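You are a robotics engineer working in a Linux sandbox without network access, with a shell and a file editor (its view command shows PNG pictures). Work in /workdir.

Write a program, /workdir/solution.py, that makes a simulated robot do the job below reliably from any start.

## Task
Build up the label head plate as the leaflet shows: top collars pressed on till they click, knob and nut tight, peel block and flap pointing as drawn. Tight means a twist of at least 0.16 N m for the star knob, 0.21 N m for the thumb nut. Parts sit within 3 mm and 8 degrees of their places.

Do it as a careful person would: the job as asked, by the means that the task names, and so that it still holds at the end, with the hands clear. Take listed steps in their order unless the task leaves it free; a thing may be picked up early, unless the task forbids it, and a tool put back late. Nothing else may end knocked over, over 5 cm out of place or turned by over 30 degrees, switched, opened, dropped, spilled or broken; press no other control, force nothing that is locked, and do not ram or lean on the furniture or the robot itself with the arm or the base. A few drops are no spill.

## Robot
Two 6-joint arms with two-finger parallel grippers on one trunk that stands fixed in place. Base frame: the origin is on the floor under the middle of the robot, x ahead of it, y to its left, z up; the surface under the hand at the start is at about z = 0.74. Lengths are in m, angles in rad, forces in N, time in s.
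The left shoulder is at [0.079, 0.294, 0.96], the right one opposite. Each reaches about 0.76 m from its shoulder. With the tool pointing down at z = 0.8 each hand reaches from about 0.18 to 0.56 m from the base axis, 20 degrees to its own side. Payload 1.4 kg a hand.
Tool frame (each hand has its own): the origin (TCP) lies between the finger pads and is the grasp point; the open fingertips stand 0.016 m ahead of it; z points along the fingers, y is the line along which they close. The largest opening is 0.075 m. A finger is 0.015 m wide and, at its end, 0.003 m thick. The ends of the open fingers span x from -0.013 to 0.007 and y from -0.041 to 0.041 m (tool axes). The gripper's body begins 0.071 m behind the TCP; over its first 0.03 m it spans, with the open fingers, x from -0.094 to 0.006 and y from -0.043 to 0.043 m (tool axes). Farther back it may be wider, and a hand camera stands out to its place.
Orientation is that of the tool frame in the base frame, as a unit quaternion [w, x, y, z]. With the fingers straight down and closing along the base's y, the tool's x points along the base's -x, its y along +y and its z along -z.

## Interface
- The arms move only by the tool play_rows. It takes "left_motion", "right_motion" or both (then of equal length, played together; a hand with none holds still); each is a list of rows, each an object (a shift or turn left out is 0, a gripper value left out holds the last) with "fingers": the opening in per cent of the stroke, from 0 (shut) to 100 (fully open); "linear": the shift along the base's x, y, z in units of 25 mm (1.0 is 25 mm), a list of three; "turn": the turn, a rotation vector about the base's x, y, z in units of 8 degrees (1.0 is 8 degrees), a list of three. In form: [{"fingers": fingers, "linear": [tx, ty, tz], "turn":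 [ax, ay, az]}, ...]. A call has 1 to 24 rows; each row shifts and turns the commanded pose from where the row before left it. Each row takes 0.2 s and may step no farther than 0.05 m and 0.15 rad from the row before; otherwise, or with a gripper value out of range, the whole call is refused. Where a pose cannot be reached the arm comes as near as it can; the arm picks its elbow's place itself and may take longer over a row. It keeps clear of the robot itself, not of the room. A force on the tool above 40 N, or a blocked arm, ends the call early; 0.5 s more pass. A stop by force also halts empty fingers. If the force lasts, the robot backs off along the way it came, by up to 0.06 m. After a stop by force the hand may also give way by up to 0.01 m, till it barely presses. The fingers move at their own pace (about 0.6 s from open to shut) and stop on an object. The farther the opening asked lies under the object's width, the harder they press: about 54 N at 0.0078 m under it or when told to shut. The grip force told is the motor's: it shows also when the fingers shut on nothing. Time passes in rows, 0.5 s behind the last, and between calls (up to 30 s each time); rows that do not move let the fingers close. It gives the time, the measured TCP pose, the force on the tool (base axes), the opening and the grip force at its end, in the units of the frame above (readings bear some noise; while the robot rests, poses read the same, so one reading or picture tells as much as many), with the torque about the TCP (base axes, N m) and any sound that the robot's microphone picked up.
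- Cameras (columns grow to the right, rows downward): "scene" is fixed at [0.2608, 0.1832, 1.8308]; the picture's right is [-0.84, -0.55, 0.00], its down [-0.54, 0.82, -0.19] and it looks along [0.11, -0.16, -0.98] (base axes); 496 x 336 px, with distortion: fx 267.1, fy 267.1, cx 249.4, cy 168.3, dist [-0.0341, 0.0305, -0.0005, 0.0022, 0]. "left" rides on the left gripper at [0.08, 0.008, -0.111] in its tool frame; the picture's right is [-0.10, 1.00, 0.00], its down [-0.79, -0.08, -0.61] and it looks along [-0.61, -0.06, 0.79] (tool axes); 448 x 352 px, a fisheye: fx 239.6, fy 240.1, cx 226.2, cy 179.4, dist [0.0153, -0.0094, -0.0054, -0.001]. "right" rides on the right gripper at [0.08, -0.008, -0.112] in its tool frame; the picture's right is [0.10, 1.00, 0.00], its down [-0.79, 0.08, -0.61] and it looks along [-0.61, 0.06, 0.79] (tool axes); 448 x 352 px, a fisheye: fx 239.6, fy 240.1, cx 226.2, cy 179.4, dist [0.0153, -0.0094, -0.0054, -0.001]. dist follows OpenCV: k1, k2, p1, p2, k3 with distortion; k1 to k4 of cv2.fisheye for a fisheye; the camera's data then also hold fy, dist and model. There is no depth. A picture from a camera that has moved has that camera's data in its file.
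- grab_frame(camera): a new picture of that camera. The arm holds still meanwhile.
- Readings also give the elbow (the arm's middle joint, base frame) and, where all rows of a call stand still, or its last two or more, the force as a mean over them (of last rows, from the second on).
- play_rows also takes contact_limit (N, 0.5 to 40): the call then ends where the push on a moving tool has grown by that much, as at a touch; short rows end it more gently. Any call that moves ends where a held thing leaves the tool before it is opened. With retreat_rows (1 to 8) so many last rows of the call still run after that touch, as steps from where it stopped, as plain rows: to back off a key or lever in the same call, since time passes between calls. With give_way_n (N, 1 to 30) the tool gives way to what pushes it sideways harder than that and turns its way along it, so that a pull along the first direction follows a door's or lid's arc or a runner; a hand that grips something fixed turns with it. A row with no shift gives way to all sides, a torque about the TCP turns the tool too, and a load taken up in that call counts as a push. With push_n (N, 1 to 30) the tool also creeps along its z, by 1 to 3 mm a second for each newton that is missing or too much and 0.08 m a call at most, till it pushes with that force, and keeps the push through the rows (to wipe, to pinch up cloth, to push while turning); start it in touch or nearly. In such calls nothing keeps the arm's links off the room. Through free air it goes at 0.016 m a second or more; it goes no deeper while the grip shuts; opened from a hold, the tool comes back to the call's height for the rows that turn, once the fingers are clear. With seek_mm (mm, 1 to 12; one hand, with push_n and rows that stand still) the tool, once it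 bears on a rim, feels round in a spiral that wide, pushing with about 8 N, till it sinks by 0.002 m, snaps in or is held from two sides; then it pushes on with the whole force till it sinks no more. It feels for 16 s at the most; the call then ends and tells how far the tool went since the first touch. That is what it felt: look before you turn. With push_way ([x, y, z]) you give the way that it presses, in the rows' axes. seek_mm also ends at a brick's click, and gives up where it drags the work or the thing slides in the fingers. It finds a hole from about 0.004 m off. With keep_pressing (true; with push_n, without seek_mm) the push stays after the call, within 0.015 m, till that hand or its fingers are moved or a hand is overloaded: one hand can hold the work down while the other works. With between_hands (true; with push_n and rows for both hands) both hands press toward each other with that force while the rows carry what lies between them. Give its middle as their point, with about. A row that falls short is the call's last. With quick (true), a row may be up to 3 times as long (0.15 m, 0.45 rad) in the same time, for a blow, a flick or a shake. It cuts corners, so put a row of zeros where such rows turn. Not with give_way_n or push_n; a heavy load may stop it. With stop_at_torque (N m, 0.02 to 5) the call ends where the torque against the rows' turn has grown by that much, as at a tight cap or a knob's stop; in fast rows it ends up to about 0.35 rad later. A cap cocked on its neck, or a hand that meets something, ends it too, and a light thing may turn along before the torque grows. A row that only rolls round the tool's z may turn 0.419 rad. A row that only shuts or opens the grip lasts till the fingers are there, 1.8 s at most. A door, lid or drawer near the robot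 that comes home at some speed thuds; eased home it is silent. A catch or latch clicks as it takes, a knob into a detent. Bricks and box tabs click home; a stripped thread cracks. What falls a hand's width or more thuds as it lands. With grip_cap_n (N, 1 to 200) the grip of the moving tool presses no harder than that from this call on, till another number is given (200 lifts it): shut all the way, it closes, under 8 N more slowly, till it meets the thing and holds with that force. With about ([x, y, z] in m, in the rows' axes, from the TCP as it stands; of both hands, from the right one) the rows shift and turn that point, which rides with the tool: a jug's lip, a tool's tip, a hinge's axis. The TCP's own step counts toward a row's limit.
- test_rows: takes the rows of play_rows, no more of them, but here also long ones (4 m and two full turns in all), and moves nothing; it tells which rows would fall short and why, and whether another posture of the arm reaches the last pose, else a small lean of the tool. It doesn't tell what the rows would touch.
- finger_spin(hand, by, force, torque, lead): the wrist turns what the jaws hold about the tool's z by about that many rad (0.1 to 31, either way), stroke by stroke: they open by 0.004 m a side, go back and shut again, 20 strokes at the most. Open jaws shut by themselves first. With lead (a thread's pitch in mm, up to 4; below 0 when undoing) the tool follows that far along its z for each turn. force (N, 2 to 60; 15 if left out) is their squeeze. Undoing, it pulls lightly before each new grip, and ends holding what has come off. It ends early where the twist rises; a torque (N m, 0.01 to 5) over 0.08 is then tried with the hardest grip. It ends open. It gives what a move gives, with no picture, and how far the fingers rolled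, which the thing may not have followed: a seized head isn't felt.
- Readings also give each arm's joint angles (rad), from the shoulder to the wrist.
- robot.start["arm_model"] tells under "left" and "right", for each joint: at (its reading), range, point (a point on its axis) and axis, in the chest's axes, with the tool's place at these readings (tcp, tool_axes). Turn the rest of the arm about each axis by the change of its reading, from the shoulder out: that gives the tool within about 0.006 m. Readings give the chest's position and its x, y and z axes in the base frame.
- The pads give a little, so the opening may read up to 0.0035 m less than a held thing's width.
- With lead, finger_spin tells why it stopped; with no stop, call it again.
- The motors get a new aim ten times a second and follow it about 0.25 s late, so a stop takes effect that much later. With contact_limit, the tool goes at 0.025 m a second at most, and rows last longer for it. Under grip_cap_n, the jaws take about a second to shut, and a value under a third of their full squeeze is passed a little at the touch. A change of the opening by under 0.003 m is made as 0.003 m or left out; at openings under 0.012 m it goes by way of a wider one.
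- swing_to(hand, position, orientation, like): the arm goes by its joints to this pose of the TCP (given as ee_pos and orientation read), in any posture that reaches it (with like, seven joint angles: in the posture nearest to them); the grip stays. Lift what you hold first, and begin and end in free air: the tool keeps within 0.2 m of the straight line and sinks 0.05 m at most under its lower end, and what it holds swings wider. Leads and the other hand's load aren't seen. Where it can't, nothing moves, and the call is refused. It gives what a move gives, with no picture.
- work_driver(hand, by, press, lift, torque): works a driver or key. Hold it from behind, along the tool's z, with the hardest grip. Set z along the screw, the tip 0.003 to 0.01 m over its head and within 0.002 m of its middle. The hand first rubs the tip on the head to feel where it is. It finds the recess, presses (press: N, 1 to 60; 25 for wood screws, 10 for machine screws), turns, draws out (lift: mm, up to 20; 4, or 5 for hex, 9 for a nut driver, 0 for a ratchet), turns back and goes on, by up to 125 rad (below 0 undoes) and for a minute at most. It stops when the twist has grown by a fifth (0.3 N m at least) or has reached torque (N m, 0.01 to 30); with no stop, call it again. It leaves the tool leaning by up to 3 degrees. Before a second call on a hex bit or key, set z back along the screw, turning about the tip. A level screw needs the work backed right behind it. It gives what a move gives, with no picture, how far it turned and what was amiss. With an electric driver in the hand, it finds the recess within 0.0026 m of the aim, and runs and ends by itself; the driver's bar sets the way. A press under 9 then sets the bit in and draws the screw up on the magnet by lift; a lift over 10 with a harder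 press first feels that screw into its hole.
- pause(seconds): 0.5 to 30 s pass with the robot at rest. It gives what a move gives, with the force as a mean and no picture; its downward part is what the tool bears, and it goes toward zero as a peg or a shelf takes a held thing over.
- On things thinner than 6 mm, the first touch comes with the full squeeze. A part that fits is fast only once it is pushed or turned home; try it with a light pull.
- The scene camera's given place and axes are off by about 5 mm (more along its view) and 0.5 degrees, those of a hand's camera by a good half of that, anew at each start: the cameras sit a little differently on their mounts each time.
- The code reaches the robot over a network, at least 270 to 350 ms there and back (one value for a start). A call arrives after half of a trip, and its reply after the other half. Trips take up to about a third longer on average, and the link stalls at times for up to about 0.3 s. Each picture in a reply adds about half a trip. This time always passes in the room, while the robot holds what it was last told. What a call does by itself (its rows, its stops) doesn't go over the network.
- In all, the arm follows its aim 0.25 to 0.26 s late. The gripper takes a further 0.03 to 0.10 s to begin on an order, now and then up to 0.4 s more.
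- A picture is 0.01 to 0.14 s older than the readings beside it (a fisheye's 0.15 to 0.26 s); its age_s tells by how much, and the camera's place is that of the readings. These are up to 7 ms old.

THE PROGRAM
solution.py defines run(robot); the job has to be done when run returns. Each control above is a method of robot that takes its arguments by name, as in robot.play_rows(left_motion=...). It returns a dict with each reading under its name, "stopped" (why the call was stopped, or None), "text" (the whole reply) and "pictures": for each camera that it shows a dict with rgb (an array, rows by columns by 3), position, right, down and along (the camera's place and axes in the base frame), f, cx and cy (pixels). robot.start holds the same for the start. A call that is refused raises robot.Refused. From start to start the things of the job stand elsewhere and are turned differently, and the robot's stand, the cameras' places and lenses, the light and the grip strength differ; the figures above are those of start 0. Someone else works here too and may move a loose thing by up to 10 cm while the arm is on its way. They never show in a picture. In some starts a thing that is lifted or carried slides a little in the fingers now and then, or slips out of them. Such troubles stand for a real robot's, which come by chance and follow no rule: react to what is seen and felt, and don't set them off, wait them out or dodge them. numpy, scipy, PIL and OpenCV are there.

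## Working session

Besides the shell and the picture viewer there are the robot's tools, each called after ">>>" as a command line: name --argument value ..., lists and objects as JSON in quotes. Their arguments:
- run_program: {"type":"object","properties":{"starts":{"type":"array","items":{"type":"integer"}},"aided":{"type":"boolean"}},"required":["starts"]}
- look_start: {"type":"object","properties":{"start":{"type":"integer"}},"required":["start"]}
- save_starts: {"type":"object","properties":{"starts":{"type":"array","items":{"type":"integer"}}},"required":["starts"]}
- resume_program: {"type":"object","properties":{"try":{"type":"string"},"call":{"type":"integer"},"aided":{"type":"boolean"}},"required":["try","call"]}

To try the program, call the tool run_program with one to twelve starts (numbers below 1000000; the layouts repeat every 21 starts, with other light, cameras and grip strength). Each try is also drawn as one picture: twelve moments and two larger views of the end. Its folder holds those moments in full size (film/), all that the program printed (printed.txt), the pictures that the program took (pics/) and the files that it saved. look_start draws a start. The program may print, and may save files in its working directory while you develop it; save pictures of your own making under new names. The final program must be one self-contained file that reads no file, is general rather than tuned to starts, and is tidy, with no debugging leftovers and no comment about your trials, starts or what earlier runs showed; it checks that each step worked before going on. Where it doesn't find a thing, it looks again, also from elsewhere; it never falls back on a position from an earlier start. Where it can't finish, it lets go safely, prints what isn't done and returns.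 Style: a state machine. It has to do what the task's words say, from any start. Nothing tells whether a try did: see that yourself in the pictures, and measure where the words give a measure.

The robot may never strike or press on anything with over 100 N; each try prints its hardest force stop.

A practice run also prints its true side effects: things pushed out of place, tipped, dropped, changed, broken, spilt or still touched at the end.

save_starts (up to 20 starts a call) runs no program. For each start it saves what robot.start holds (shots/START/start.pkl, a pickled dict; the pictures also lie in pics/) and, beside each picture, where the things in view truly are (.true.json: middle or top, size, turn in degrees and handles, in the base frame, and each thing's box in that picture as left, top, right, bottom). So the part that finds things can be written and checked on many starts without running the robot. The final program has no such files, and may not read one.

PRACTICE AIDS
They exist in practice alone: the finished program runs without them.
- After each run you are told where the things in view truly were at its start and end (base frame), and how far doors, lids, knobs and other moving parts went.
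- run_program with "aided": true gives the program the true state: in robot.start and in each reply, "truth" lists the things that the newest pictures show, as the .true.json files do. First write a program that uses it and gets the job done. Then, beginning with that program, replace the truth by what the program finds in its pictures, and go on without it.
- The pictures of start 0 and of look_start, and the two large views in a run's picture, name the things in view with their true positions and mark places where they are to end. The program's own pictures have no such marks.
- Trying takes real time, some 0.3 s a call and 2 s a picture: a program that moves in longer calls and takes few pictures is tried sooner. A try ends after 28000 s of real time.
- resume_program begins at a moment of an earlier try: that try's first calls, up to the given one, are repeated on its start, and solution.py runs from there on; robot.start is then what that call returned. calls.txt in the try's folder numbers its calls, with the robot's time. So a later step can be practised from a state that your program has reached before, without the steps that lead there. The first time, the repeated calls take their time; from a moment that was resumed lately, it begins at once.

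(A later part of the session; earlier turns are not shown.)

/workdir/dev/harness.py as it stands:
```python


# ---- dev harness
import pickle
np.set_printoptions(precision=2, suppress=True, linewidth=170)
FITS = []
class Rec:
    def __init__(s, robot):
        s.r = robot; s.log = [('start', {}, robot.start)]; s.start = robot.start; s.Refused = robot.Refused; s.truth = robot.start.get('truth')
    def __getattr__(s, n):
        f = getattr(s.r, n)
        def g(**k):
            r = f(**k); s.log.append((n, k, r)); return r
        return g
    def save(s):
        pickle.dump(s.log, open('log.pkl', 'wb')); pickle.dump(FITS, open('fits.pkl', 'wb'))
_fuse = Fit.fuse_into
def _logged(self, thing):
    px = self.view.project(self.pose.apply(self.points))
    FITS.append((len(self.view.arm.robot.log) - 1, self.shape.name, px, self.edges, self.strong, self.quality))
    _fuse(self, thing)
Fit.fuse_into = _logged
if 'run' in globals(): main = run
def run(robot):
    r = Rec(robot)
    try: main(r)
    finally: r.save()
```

View /workdir/tmp/a.png

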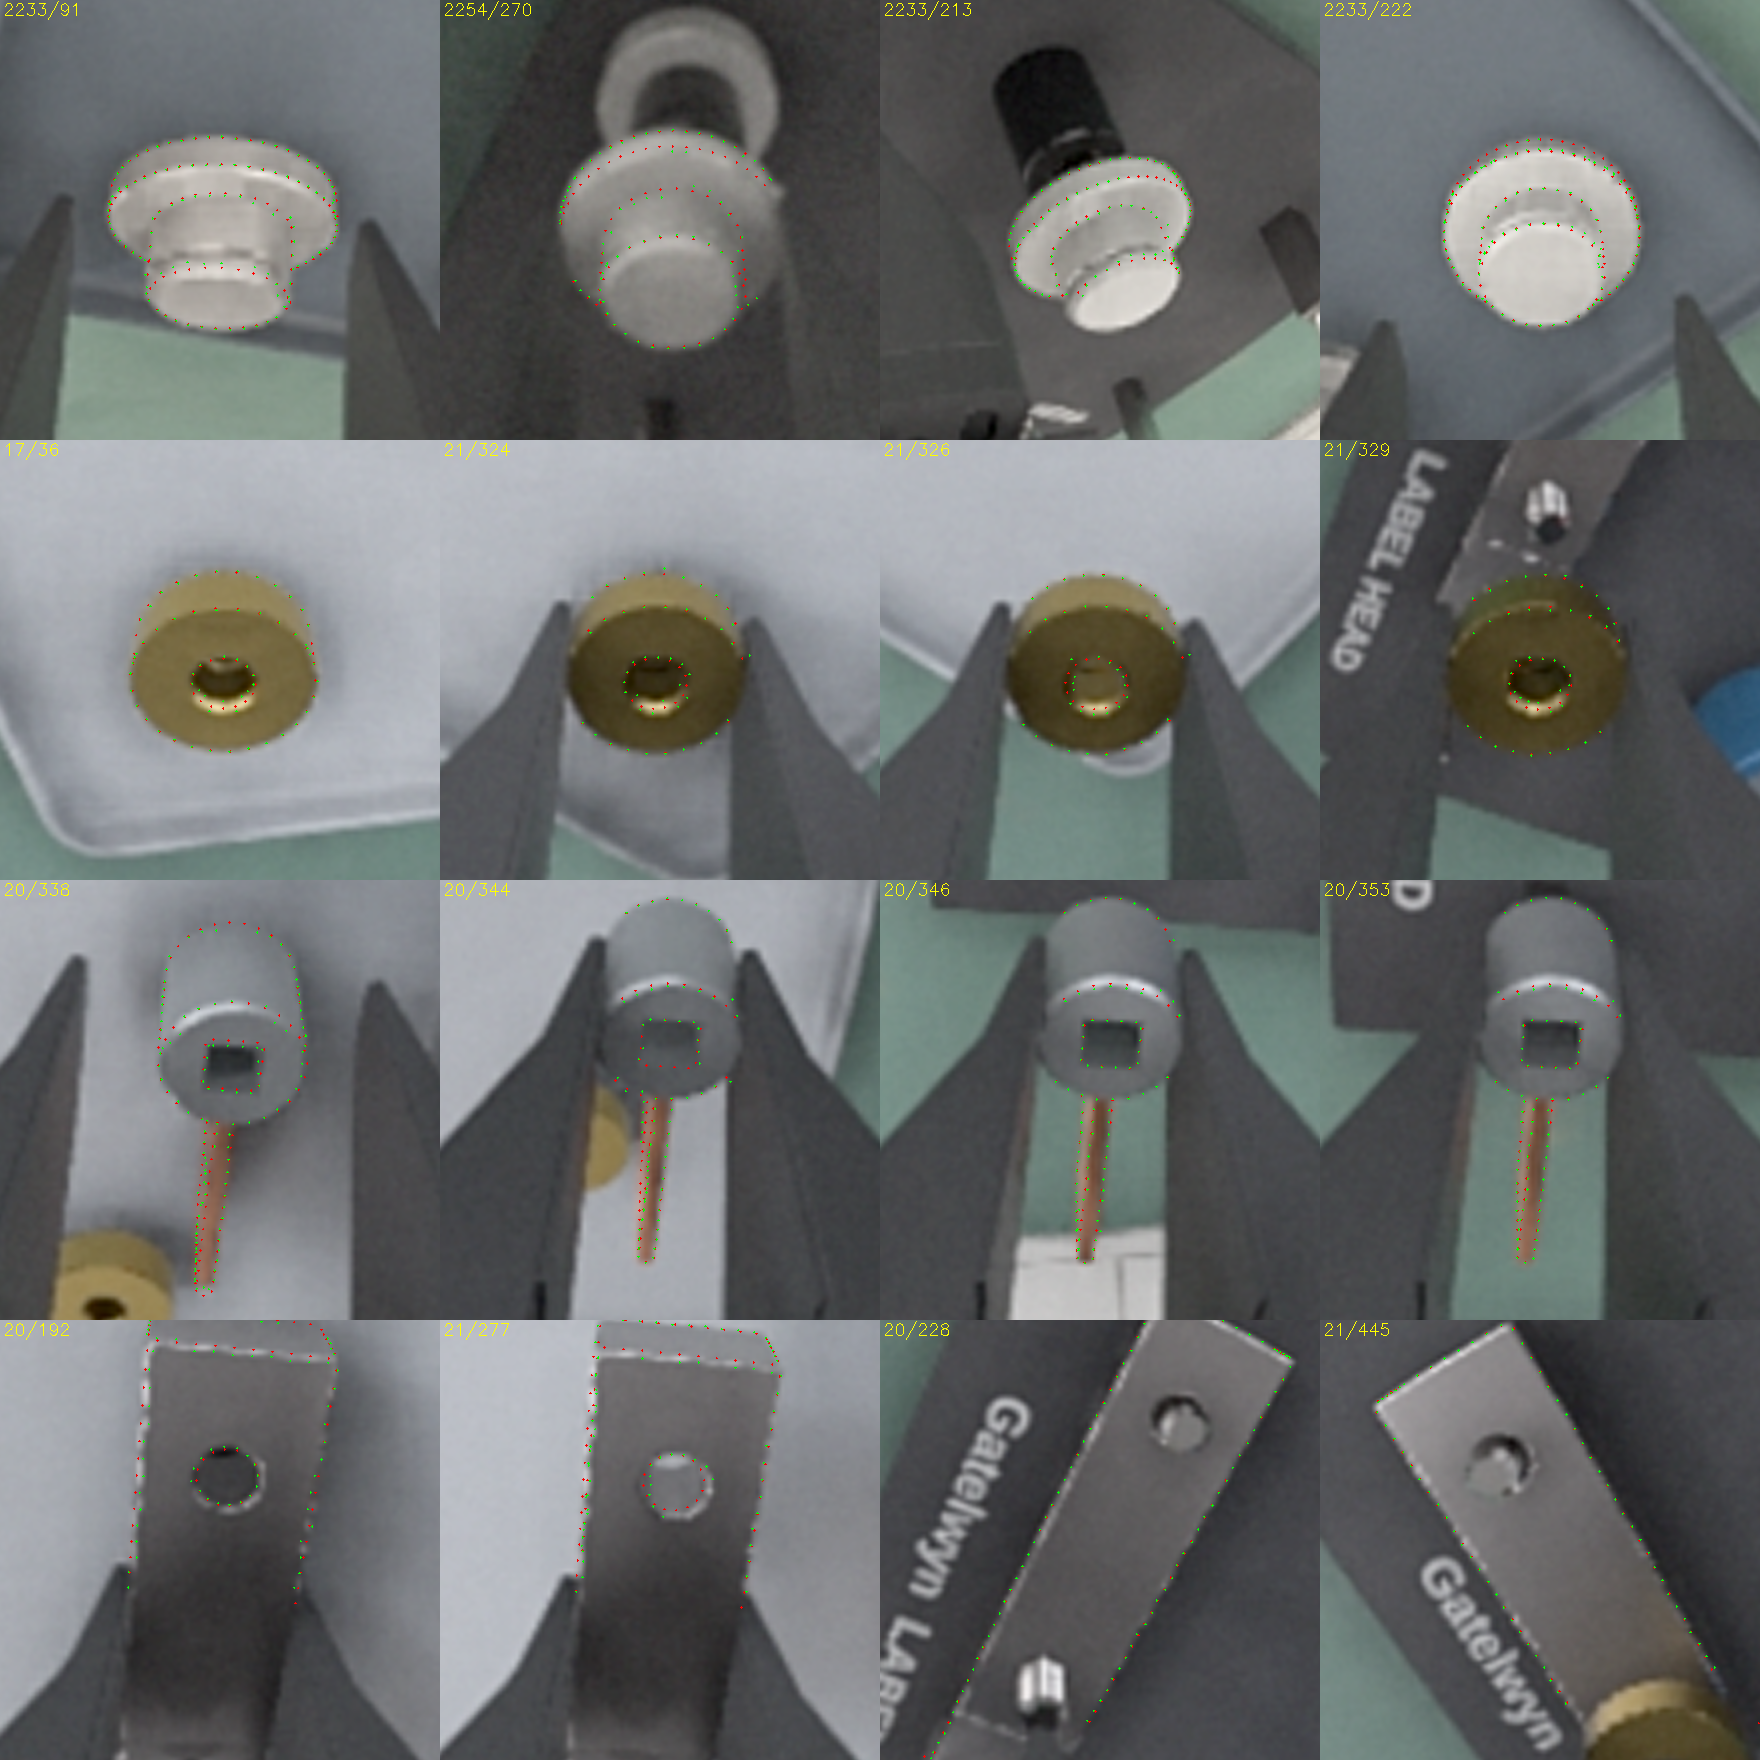

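```bash
cd /workdir; ls; wc -l src/*.py dev/*.py; cat build.sh; cat src/00_head.py src/10_geometry.py src/20_belief.py
```

```text
build.sh
dev
pics
runs
shots
solution.py
src
start0
tmp
tools_m.py
   10 src/00_head.py
  170 src/10_geometry.py
  119 src/20_belief.py
  125 src/30_shapes.py
  144 src/40_vision.py
  156 src/50_arm.py
   33 dev/base.py
   22 dev/batch.py
   41 dev/batch2.py
   49 dev/bias.py
   11 dev/cal1.py
   21 dev/cal2.py
   30 dev/cal3.py
   22 dev/e_cal.py
   14 dev/e_survey.py
   17 dev/e_x.py
   15 dev/fing.py
   27 dev/harness.py
   23 dev/lib.py
   10 dev/ov.py
   34 dev/parts1.py
   11 dev/parts2.py
   86 dev/pf.py
   17 dev/posts.py
   24 dev/posts2.py
   30 dev/replay.py
   82 dev/shapecal.py
   30 dev/t_ekf.py
  141 dev/x_common.py
 1514 total
#!/bin/sh
# build.sh final | dev | exp FILE | lib
cd /workdir
case $1 in
 final) cat src/*.py > solution.py;;
 dev) cat src/*.py dev/harness.py $2 > solution.py;;
 lib) cat src/*.py > tmp/sol.py;;
esac
"""Builds up the label head plate in the order of its leaflet."""

import math

import cv2
import numpy as np
from scipy.ndimage import gaussian_filter1d
from scipy.spatial import ConvexHull
from scipy.spatial.transform import Rotation

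# ----------------------------------------------------------------------------------------------
# Geometry
# ----------------------------------------------------------------------------------------------

MM = 0.001
DEG = math.pi / 180
UP = np.array([0.0, 0.0, 1.0])
TOOL_DOWN = np.diag([-1.0, 1.0, -1.0])


def rotation(vector):
    return cv2.Rodrigues(np.asarray(vector, float))[0]


def rotation_vector(matrix):
    return Rotation.from_matrix(matrix).as_rotvec()


def wrap(angle, period=2 * math.pi):
    return (angle + period / 2) % period - period / 2


def unit(vectors):
    return vectors / np.maximum(np.linalg.norm(vectors, axis=-1, keepdims=True), 1e-12)


def direction(angle):
    return np.array([math.cos(angle), math.sin(angle), 0.0])


def bearing(vector):
    return math.atan2(vector[1], vector[0])


class Pose:
    """A rigid placement: rotation matrix R and position p."""

    def __init__(self, R, p):
        self.R, self.p = np.array(R, float), np.array(p, float)

    @classmethod
    def level(cls, position, yaw=0.0):
        return cls(rotation(UP * yaw), position)

    @classmethod
    def tool(cls, position, heading, tilt=0.0):
        """Fingers down, their tips leaning by tilt towards heading, the camera on the other side."""
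        return cls(rotation(UP * heading) @ rotation([0, -tilt, 0]) @ TOOL_DOWN, position)

    def __matmul__(self, other):
        return Pose(self.R @ other.R, self.R @ other.p + self.p)

    def inverse(self):
        return Pose(self.R.T, -self.R.T @ self.p)

    def apply(self, points):
        return np.asarray(points) @ self.R.T + self.p

    def local(self, points):
        return (np.asarray(points) - self.p) @ self.R

    def shifted(self, shift):
        return Pose(self.R, self.p + shift)

    def raised(self, height):
        return self.shifted(UP * height)

    def nudged(self, twist):
        return Pose(rotation(twist[3:]) @ self.R, self.p + twist[:3])

    def twist_to(self, other):
        return np.r_[other.p - self.p, rotation_vector(other.R @ self.R.T)]

    @property
    def yaw(self):
        return bearing(self.R[:, 0])

    @property
    def lean(self):
        return math.acos(min(1.0, self.R[2, 2]))


class Solid:
    """A convex volume around the given corners."""

    def __init__(self, corners):
        self.corners = np.asarray(corners, float)
        planes = np.unique(ConvexHull(self.corners).equations.round(6), axis=0)
        self.normals, self.offsets = planes[:, :3], planes[:, 3]

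    def distance(self, points):
        """A lower bound of each point's distance; negative inside."""
        return (points @ self.normals.T + self.offsets).max(axis=-1)

    def hides(self, eye, points, margin):
        """Whether the volume, grown by margin, lies between the eye and each point."""
        start = self.normals @ eye + self.offsets - margin
        slope = (points - eye) @ self.normals.T
        crossing = -start / np.where(np.abs(slope) < 1e-12, 1e-12, slope)
        enter = np.where(slope < 0, crossing, 0.0).max(axis=-1)
        leave = np.where(slope >= 0, crossing, 1.0).min(axis=-1)
        return np.maximum(enter, 0.0) < np.minimum(leave, 1.0)


class Chain:
    """Nominal kinematics of one arm: a turret, three parallel pitch joints, a yaw and a roll."""

    JOINTS = [0, 1, 3, 4, 5, 6]

    def __init__(self, model, chest):
        self.zero = np.array(model["at"])[self.JOINTS]
        self.limits = np.array(model["range"])[self.JOINTS]
        self.points = chest.apply(np.array(model["point"])[self.JOINTS])
        self.axes = unit(np.array(model["axis"])[self.JOINTS] @ chest.R.T)
        axes = Rotation.from_matrix(np.array(model["tool_axes"]).T).as_matrix()
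        self.tool = chest @ Pose(axes, model["tcp"])
        self.base = self.points[0]
        self.outward = np.cross(self.axes[1], UP)
        wrist = self.points[5] + self.axes[5] * ((self.points[4] - self.points[5]) @ self.axes[5])
        self.wrist_in_tool = self.tool.local(wrist)
        flat = [complex((p - self.base) @ self.outward, p[2]) for p in (*self.points[1:4], wrist)]
        self.shoulder = flat[0]
        self.links = np.diff(flat)
        self.wrist_zero = self._wrist_angles(self.tool.R, self.outward)

    def frames(self, joints):
        """The tool's pose, and each joint's point and axis."""
        link, points, axes = Pose(np.eye(3), np.zeros(3)), [], []
        for point, axis, angle in zip(self.points, self.axes, joints - self.zero):
            points.append(link.apply(point))
            axes.append(link.R @ axis)
            turn = rotation(axis * angle)
            link = link @ Pose(turn, point - turn @ point)
        return link @ self.tool, np.array(points), np.array(axes)

    def forward(self, joints):
        return self.frames(joints)[0]

    @staticmethod
    def _wrist_angles(R, outward):
        """Pitch, sideways swing and roll of the tool relative to the arm's plane."""
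        across = np.cross(UP, outward)
        along = R[:, 2]
        return np.array([math.atan2(along @ outward, -along[2]),
                         math.asin(np.clip(along @ across, -1, 1)),
                         math.atan2(R[:, 0] @ across, R[:, 1] @ across)])

    def solve(self, pose):
        """Elbow-up joint angles for a pose, and the stretch that is left (below 0: out of reach)."""
        wrist = pose.apply(self.wrist_in_tool) - self.base * [1, 1, 0]
        outward = unit(wrist * [1, 1, 0])
        pitch, swing, roll = self._wrist_angles(pose.R, outward) - self.wrist_zero
        span = complex(wrist @ outward, wrist[2]) - self.shoulder - self.links[2] * np.exp(1j * pitch)
        upper, fore = np.abs(self.links[:2])
        spare = upper + fore - abs(span)
        rise = math.acos(np.clip((upper ** 2 + abs(span) ** 2 - fore ** 2) / (2 * upper * abs(span)), -1, 1))
        upper_link = span / abs(span) * np.exp(1j * rise) * upper
        first = np.angle(upper_link / self.links[0])
        second = np.angle((span - upper_link) / self.links[1])
        signs = np.sign([self.axes[0] @ UP, -1, -1, -1, self.axes[4] @ self.outward,
                         self.axes[5] @ self.tool.R[:, 2]])
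        change = [wrap(bearing(outward) - bearing(self.outward)), first, second - first, pitch - second,
                  swing, roll]
        joints = self.zero + signs * change
        joints[5] = wrap(joints[5])
        return joints, spare

    def room(self, joints):
        """The least angle to a joint's stop."""
        return min((joints - self.limits[:, 0]).min(), (self.limits[:, 1] - joints).min())


# ----------------------------------------------------------------------------------------------
# Belief: one Kalman filter over the arms' calibration and the poses of all things
# ----------------------------------------------------------------------------------------------

def spread(across, vertical, lean, yaw):
    """Standard deviations of a pose, given in mm and degrees."""
    return np.array([across * MM, across * MM, vertical * MM, lean * DEG, lean * DEG, yaw * DEG])


class Variable:
    """Six numbers of the belief: a Pose or a vector."""

    def __init__(self, value, slot):
        self.value, self.slot = value, slot

    def set(self, origin, change):
        self.value = origin.nudged(change) if isinstance(origin, Pose) else origin + change


class Belief:
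    def __init__(self):
        self.variables = []
        self.covariance = np.zeros((0, 0))

    def new(self, value, sigma):
        size = len(self.covariance)
        variable = Variable(value, slice(size, size + 6))
        self.variables.append(variable)
        self.covariance = np.pad(self.covariance, (0, 6))
        self.loosen(variable, sigma)
        return variable

    def loosen(self, variable, sigma):
        self.covariance[variable.slot, variable.slot] += np.diag(np.square(sigma))

    def fade(self, variable, kept, sigma):
        """Keeps only a share of each number's past; the rest is new and unknown by sigma."""
        self.covariance[variable.slot] *= kept[:, None]
        self.covariance[:, variable.slot] *= kept
        self.loosen(variable, sigma * np.sqrt(1 - kept ** 2))

    def reset(self, variable, value, sigma):
        variable.value = value
        self.fade(variable, np.zeros(6), sigma)

    def redefine(self, variable, function, inputs):
        """Makes the variable stand for a pose that is a function of other variables."""
        jacobian = self.jacobian(function, inputs)
        variable.value = function()
        self.covariance[variable.slot] = jacobian @ self.covariance
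        self.covariance[:, variable.slot] = self.covariance @ jacobian.T

    def jacobian(self, function, inputs, step=1e-5):
        jacobian, pose = np.zeros((6, len(self.covariance))), function()
        for variable in inputs:
            origin = variable.value
            for column, change in enumerate(np.eye(6) * step, variable.slot.start):
                variable.set(origin, change)
                jacobian[:, column] = pose.twist_to(function()) / step
            variable.value = origin
        return jacobian

    def uncertainty(self, function, inputs):
        jacobian = self.jacobian(function, inputs)
        return jacobian @ self.covariance @ jacobian.T

    def fuse(self, function, inputs, measured, information, slope=np.zeros(6)):
        """Takes in a measurement of a pose, whose cost is quadratic in the twist from `measured`."""
        origins = [variable.value for variable in self.variables]
        change = np.zeros(len(self.covariance))
        for _ in range(2):
            jacobian = self.jacobian(function, inputs)
            shared = self.covariance @ jacobian.T
            gain = shared @ np.linalg.inv(np.eye(6) + information @ jacobian @ shared)
            change = -gain @ (slope + information @ (measured.twist_to(function()) - jacobian @ change))
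            for variable, origin in zip(self.variables, origins):
                variable.set(origin, change[variable.slot])
        self.covariance -= gain @ information @ shared.T
        self.covariance = (self.covariance + self.covariance.T) / 2


class Thing:
    """A rigid thing that stands free, sits on another thing or is held by an arm."""

    def __init__(self, shape, belief):
        self.shape, self.belief = shape, belief
        self.variable = belief.new(Pose.level(np.zeros(3)), np.zeros(6))
        self.parent = None
        self.found = False

    @property
    def pose(self):
        return self.parent.pose @ self.variable.value if self.parent else self.variable.value

    @property
    def inputs(self):
        return {self.variable} | (self.parent.inputs if self.parent else set())

    def put(self, pose, sigma, parent=None):
        self.parent, self.found = parent, True
        self.belief.reset(self.variable, pose, sigma)

    def attach(self, parent):
        """Hands the thing over to another parent, right where it is."""
        if parent:
            self.belief.redefine(self.variable, lambda: parent.pose.inverse() @ self.pose,
                                 self.inputs | parent.inputs)
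        else:
            self.belief.redefine(self.variable, lambda: self.pose, self.inputs)
        self.parent = parent

    def loosen(self, sigma):
        self.belief.loosen(self.variable, sigma)

    def constrain(self, pose, sigma):
        """Takes in what is known of the pose in the parent's frame; an infinite sigma leaves it open."""
        self.belief.fuse(lambda: self.variable.value, {self.variable}, pose, np.diag(1 / np.square(sigma)))
```

```bash
cd /workdir; cat src/30_shapes.py src/40_vision.py
```

```text
# ----------------------------------------------------------------------------------------------
# Shapes (sizes in mm; a part's origin is under the middle of its hole, the plate's on its top face)
# ----------------------------------------------------------------------------------------------

TABLE = 0.740
TRAY_FLOOR = TABLE + 4 * MM
PLATE_TOP = TABLE + 15 * MM


def circle(diameter, x=0.0, y=0.0, sides=28):
    angles = np.arange(sides) * 2 * math.pi / sides
    return np.c_[np.cos(angles), np.sin(angles)] * diameter / 2 / math.cos(math.pi / sides) + [x, y]


def star(radius, swell, lobes, sides=40):
    angles = np.arange(sides) * 2 * math.pi / sides
    return np.c_[np.cos(angles), np.sin(angles)] * (radius + swell * np.cos(lobes * angles))[:, None]


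def rectangle(length, width, x=0.0, y=0.0):
    return np.array([[-1, -1], [1, -1], [1, 1], [-1, 1]]) * [length / 2, width / 2] + [x, y]


def at_height(points, height):
    return np.c_[points[:, :2], np.full(len(points), height)]


def trace(corners, spacing):
    """Evenly spaced points on a counter-clockwise polygon, with their outward normals."""
    points, normals = [], []
    for start, end in zip(corners, np.roll(corners, -1, axis=0)):
        count = max(1, round(np.linalg.norm(end - start) / spacing))
        points += [start + (end - start) * (k + 0.5) / count for k in range(count)]
        normals += [np.cross(unit(end - start), UP)] * count
    return np.array(points), np.array(normals)


def ring_edges(points, normals, soft):
    return points, normals, np.cross(UP, normals), np.full(len(points), soft)


class Prism(Solid):
    def __init__(self, outline, low, high, bevel=0.0, spacing=2.5):
        outline = np.asarray(outline, float) * MM
        self.low, self.high, self.bevel = low * MM, high * MM, bevel * MM
        self.top = at_height(outline, self.high)
        super().__init__(np.r_[self.top, at_height(outline, self.low)])
        self.rim, self.outward = trace(self.top, spacing * MM)
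        self.side_normals = np.cross(unit(np.roll(self.top, -1, axis=0) - self.top), UP)
        self.levels = np.arange(self.low + spacing * MM, self.high - spacing * MM / 2, spacing * MM)

    def edges(self, eye, creases):
        """Points, outward normals and tangents of the edges that show, and which are bevels seen face on."""
        sight = eye - self.rim
        frontal = (sight * self.outward).sum(axis=1, keepdims=True)
        facing = frontal[:, 0] > 0
        upper = self.rim - self.bevel * np.where(frontal + sight[:, 2:] < 0, self.outward, UP)
        lower = at_height(self.rim, self.low) - self.bevel * np.where(frontal > sight[:, 2:], self.outward, -UP)
        middle = self.rim - self.bevel * (self.outward + UP) / 2
        found = [ring_edges(upper[~facing], self.outward[~facing], False),
                 ring_edges(lower[facing], self.outward[facing], False),
                 ring_edges(middle[facing & creases], self.outward[facing & creases], True)]
        front = ((eye - self.top) * self.side_normals).sum(axis=1) > 0
        for k in np.flatnonzero(front != np.roll(front, 1)):
            count = len(self.levels)
            normal = unit(self.side_normals[k] + self.side_normals[k - 1])
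            found.append((np.c_[np.tile(self.top[k, :2], (count, 1)), self.levels],
                          np.tile(normal, (count, 1)), np.tile(UP, (count, 1)), np.zeros(count, bool)))
        return map(np.concatenate, zip(*found))


class Shape:
    """Prisms with holes in their top; `period` is the turn after which it looks the same."""

    def __init__(self, name, prisms, holes=(), period=0.0, creases=True, extras=()):
        self.name, self.prisms, self.period, self.creases = name, prisms, period * DEG, creases
        self.solids = prisms + list(extras)
        self.height = max(prism.high for prism in prisms)
        self.holes = [ring_edges(*trace(at_height(hole * MM, self.height - prisms[-1].bevel / 2), 2 * MM), True)
                      for hole in holes]
        self.corners = np.vstack([solid.corners for solid in self.solids])
        self.radius = np.linalg.norm(self.corners[:, :2], axis=1).max()

    def edges(self, eye):
        found = list(self.holes)
        for prism in self.prisms:
            points, normals, tangents, soft = prism.edges(eye, self.creases)
            shown = np.ones(len(points), bool)
            for other in self.solids:
                if other is not prism:
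                    beside = at_height(points + normals * MM, 0) + UP * np.clip(
                        points[:, 2:], prism.low + MM, prism.high - MM)
                    shown &= ~other.hides(eye, points, -0.2 * MM) & (other.distance(beside) > 0)
            found.append((points[shown], normals[shown], tangents[shown], soft[shown]))
        return map(np.concatenate, zip(*found))


POSTS = [(-118, 46), (-78, -42), (-22, 46)]
PIN, STUD, FLAP_POST, SHAFT = (-4, -44), (50, -44), (116, -44), (92, 42)
DIGITS = [(-91.2, 28.8), (-51.3, -61.1), (4.8, 27.4)]

PLATE = Shape("plate", [Prism(rectangle(300, 170), -10, 0, spacing=5)], creases=False, period=360, extras=[
    *(Prism(circle(10, *post, sides=8), 0, 53) for post in POSTS),
    Prism(circle(8, *PIN, sides=8), 0, 25.5), Prism(circle(8, *STUD, sides=8), 0, 33),
    Prism(rectangle(8, 8, *FLAP_POST), 0, 29.5),
    Prism(rectangle(12, 12, *SHAFT), 0, 33), Prism(circle(8, *SHAFT, sides=8), 33, 53)])
FLAT_COLLAR = Shape("flat collar", [Prism(circle(36), 0, 12)], [circle(11, sides=16)])
GUIDE_ROLLER = Shape("guide roller", [Prism(circle(22.6), 0, 26)], [circle(11, sides=16)])
CLIP_COLLAR = Shape("clip-on collar", [Prism(circle(36), 0, 4.5), Prism(circle(21), 4.5, 19)])
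DRIVE_ROLLER = Shape("drive roller", [Prism(circle(44), 0, 34)], [rectangle(12.4, 12.4)], period=90)
CLAMP_DISC = Shape("clamp disc", [Prism(circle(34), 0, 9, bevel=1)], [circle(9.6, sides=16)])
STAR_KNOB = Shape("star knob", [Prism(circle(14), 0, 7), Prism(star(17, 2, 5), 7, 19, bevel=0.5)], [circle(11.6, sides=16)],
                  period=72)
PEEL_BLOCK = Shape("peel block", [Prism([(-17.2, -12), (90, -12), (90, -7), (67.5, 12), (-17.2, 12)], 0, 18)],
                   [circle(8.6, sides=16), circle(8.6, 54, sides=16)], period=360)
THUMB_NUT = Shape("thumb nut", [Prism(circle(16), 0, 5), Prism(circle(26.5), 5, 16)], [circle(8, sides=16)])
FLAP = Shape("flap", [Prism(circle(21), 0, 26), Prism(rectangle(39, 3, 29.5), 0.5, 25)],
             [rectangle(8.5, 8.5)], period=360)

FINGER = np.array([(7, 0, 16), (7, 3, 16), (-5, 0, 16), (-5, 3, 16), (7, 25, -54), (7, 25, -70), (7, 0, -70),
                   (-60, 0, -60), (-60, 25, -60), (-20, 0, -3)]) * MM
FINGERS = [Solid(FINGER), Solid(FINGER * [1, -1, 1])]
PALM = Solid(np.array([(x, y, z) for x in (-94, 8) for y in (-62, 62) for z in (-64, -170)]) * MM)


# ----------------------------------------------------------------------------------------------
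# Vision: fitting a shape's edges to a hand camera's picture
# ----------------------------------------------------------------------------------------------

FIT_FLOOR = np.diag(np.square(spread(0.15, 0.3, 0.05, 0.05)))
SIZE_DOUBT = 0.015
PLATE_CONTRAST = np.array([-0.6, 1.35, -0.4])


def camera_pose(picture):
    axes = np.column_stack([picture["right"], picture["down"], picture["along"]])
    return Pose(Rotation.from_matrix(axes).as_matrix(), picture["position"])


class View:
    """One fisheye picture. Points are given in the camera's frame."""

    def __init__(self, arm, picture):
        self.arm = arm
        self.image = np.asarray(picture["rgb"], np.float32)
        self.focal = np.array([picture["f"], picture["fy"]])
        self.centre = np.array([picture["cx"], picture["cy"]])
        self.warp = np.r_[1.0, picture["dist"]][::-1]

    def project(self, points):
        off_axis = np.maximum(np.hypot(points[..., 0], points[..., 1]), 1e-9)
        angle = np.minimum(np.arctan2(off_axis, points[..., 2]), 1.3)
        scale = angle * np.polyval(self.warp, angle ** 2) / off_axis
        return points[..., :2] * scale[..., None] * self.focal + self.centre

    def sample(self, pixels):
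        grid = pixels.astype(np.float32).reshape(len(pixels), -1, 2)
        colours = cv2.remap(self.image, grid, None, cv2.INTER_LINEAR, borderMode=cv2.BORDER_REPLICATE)
        return colours.reshape(*pixels.shape[:-1], 3)

    def framed(self, pixels, border=4):
        size = np.array(self.image.shape[1::-1])
        inside = ((pixels > border) & (pixels < size - 1 - border)).all(axis=-1)
        return inside & (np.linalg.norm((pixels - self.centre) / self.focal, axis=-1) < 1.0)

    def shows(self, points, things=(), margin=1.5 * MM):
        """Whether each point is in the picture, with neither the hand nor the things before it."""
        shown = self.framed(self.project(points))
        solids = self.arm.hand_solids(self.arm.mount.value.inverse())
        to_camera = self.arm.camera.inverse()
        solids += [(solid, pose) for thing in things for pose in [to_camera @ thing.pose]
                   for solid in thing.shape.solids]
        for solid, pose in solids:
            shown &= ~solid.hides(pose.local(np.zeros(3)), pose.local(points), margin)
        return shown

    def find_edges(self, pixels, normals, soft, reach, contrast):
        """How far along its normal the likeliest edge lies from each pixel, and how strong it is.

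        A soft edge may show as a step or as a line."""
        steps = np.arange(-reach - 3, reach + 3.1, 0.5)
        sideways = normals[:, None, None, ::-1] * [1, -1] * np.array([-1.0, 0.0, 1.0])[:, None]
        lines = pixels[:, None, None] + normals[:, None, None] * steps[:, None, None] + sideways
        colours = self.sample(lines).mean(axis=2)
        change = 2 * gaussian_filter1d(colours, 1.5, axis=1, order=1)
        strength = np.linalg.norm(change, axis=2) / math.sqrt(3) if contrast is None else change @ contrast
        if soft.any():
            slope, curve = (gaussian_filter1d(colours[soft], 2.0, axis=1, order=k, truncate=6) for k in (1, 2))
            strength[soft] = 2 * np.sqrt((slope ** 2 + (1.6 * curve) ** 2).mean(axis=2))
        before, middle, after = strength[:, 5:-7], strength[:, 6:-6], strength[:, 7:-5]
        peaks = np.where((middle >= before) & (middle > after), np.maximum(middle, 0), 0)
        best = np.arange(len(pixels)), (np.sqrt(peaks) / (1 + (steps[6:-6] / reach) ** 2)).argmax(axis=1)
        bend = np.minimum(before[best] - 2 * middle[best] + after[best], -1e-6)
        return steps[6:-6][best[1]] + np.clip(0.25 * (before[best] - after[best]) / bend, -0.5, 0.5), peaks[best]


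class Fit:
    """The pose of a shape in the camera's frame that suits both the picture and a prior guess."""

    def __init__(self, view, shape, guess, covariance, reaches, others=()):
        self.view, self.shape, self.pose = view, shape, guess
        self.information, self.slope = np.zeros((6, 6)), np.zeros(6)
        self.count, self.share, self.quality = 0, 0.0, 0.0
        for reach in reaches:
            if not self._match(reach, others):
                self.quality = 0.0
                return
            for _ in range(3):
                self._weigh(0.12 * reach + 0.05)
                away = guess.twist_to(self.pose)
                goal = covariance @ np.linalg.solve(np.eye(6) + self.information @ covariance,
                                                    self.information @ away - self.slope)
                self.pose = guess.nudged(goal)
        misses = self._weigh(0.4)
        self.quality = np.mean(self.strong * (np.abs(misses) < 0.8))

    def _match(self, reach, others):
        points, outward, tangents, soft = self.shape.edges(self.pose.local(np.zeros(3)))
        shown = self.view.shows(self.pose.apply(points), others)
        self.count, self.share = shown.sum(), shown.mean()
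        if self.count < 12:
            return False
        self.points = points[shown]
        pixels, beside, ahead = (self.view.project(self.pose.apply(self.points + offset * 0.1 * MM))
                                 for offset in (0, outward[shown], tangents[shown]))
        self.normals = unit(ahead - pixels)[:, ::-1] * [1, -1]
        self.normals *= np.sign(((beside - pixels) * self.normals).sum(axis=1))[:, None]
        contrast = PLATE_CONTRAST if self.shape is PLATE else None
        offsets, strength = self.view.find_edges(pixels, self.normals, soft[shown], reach, contrast)
        self.edges = pixels + self.normals * offsets[:, None]
        self.strong = (strength > 2.0) & self.view.framed(self.edges)
        self.trust = self.strong * strength / (strength + 4.0) * np.where(soft[shown], 0.4, 1.0)
        return True

    def _weigh(self, scale):
        points = self.pose.apply(self.points)
        misses, *moved = (((self.view.project(points + shift) - self.edges) * self.normals).sum(axis=1)
                          for shift in (0, *np.eye(3) * 1e-5))
        gradient = (np.column_stack(moved) - misses[:, None]) / 1e-5
        rows = np.c_[gradient, np.cross(points - self.pose.p, gradient)]
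        weights = self.trust / (scale ** 2 + misses ** 2)
        self.information, self.slope = rows.T @ (rows * weights[:, None]), rows.T @ (misses * weights)
        return misses

    def fuse_into(self, thing):
        arm = self.view.arm
        doubt = 0.0 if self.shape is PLATE else SIZE_DOUBT * (4 if thing.parent is arm else 1)
        depth = np.r_[self.pose.p, np.zeros(3)] * doubt
        damping = np.linalg.inv(np.eye(6) + self.information @ (FIT_FLOOR + np.outer(depth, depth)))
        thing.belief.fuse(lambda: arm.camera.inverse() @ thing.pose, thing.inputs | arm.camera_inputs,
                          self.pose, damping @ self.information, damping @ self.slope)


def fit_thing(view, thing, others=(), slack=None):
    """Fits a thing where it is believed to be, searching as widely as that belief is unsure."""
    def relative():
        return view.arm.camera.inverse() @ thing.pose

    guess = relative()
    covariance = thing.belief.uncertainty(relative, thing.inputs | view.arm.camera_inputs)
    if slack is not None:
        axes = np.kron(np.eye(2), view.arm.camera.R.T)
        covariance += axes @ np.diag(np.square(slack)) @ axes.T
    shift, turn = (math.sqrt(np.trace(block)) for block in (covariance[:3, :3], covariance[3:, 3:]))
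    blur = (shift + turn * thing.shape.radius / 2) / np.linalg.norm(guess.p) * view.focal[0]
    reaches = [reach for reach in (30, 20, 12, 7, 4) if reach < 2.5 * blur] + [2.5, 2]
    return Fit(view, thing.shape, guess, covariance, reaches, others)
```

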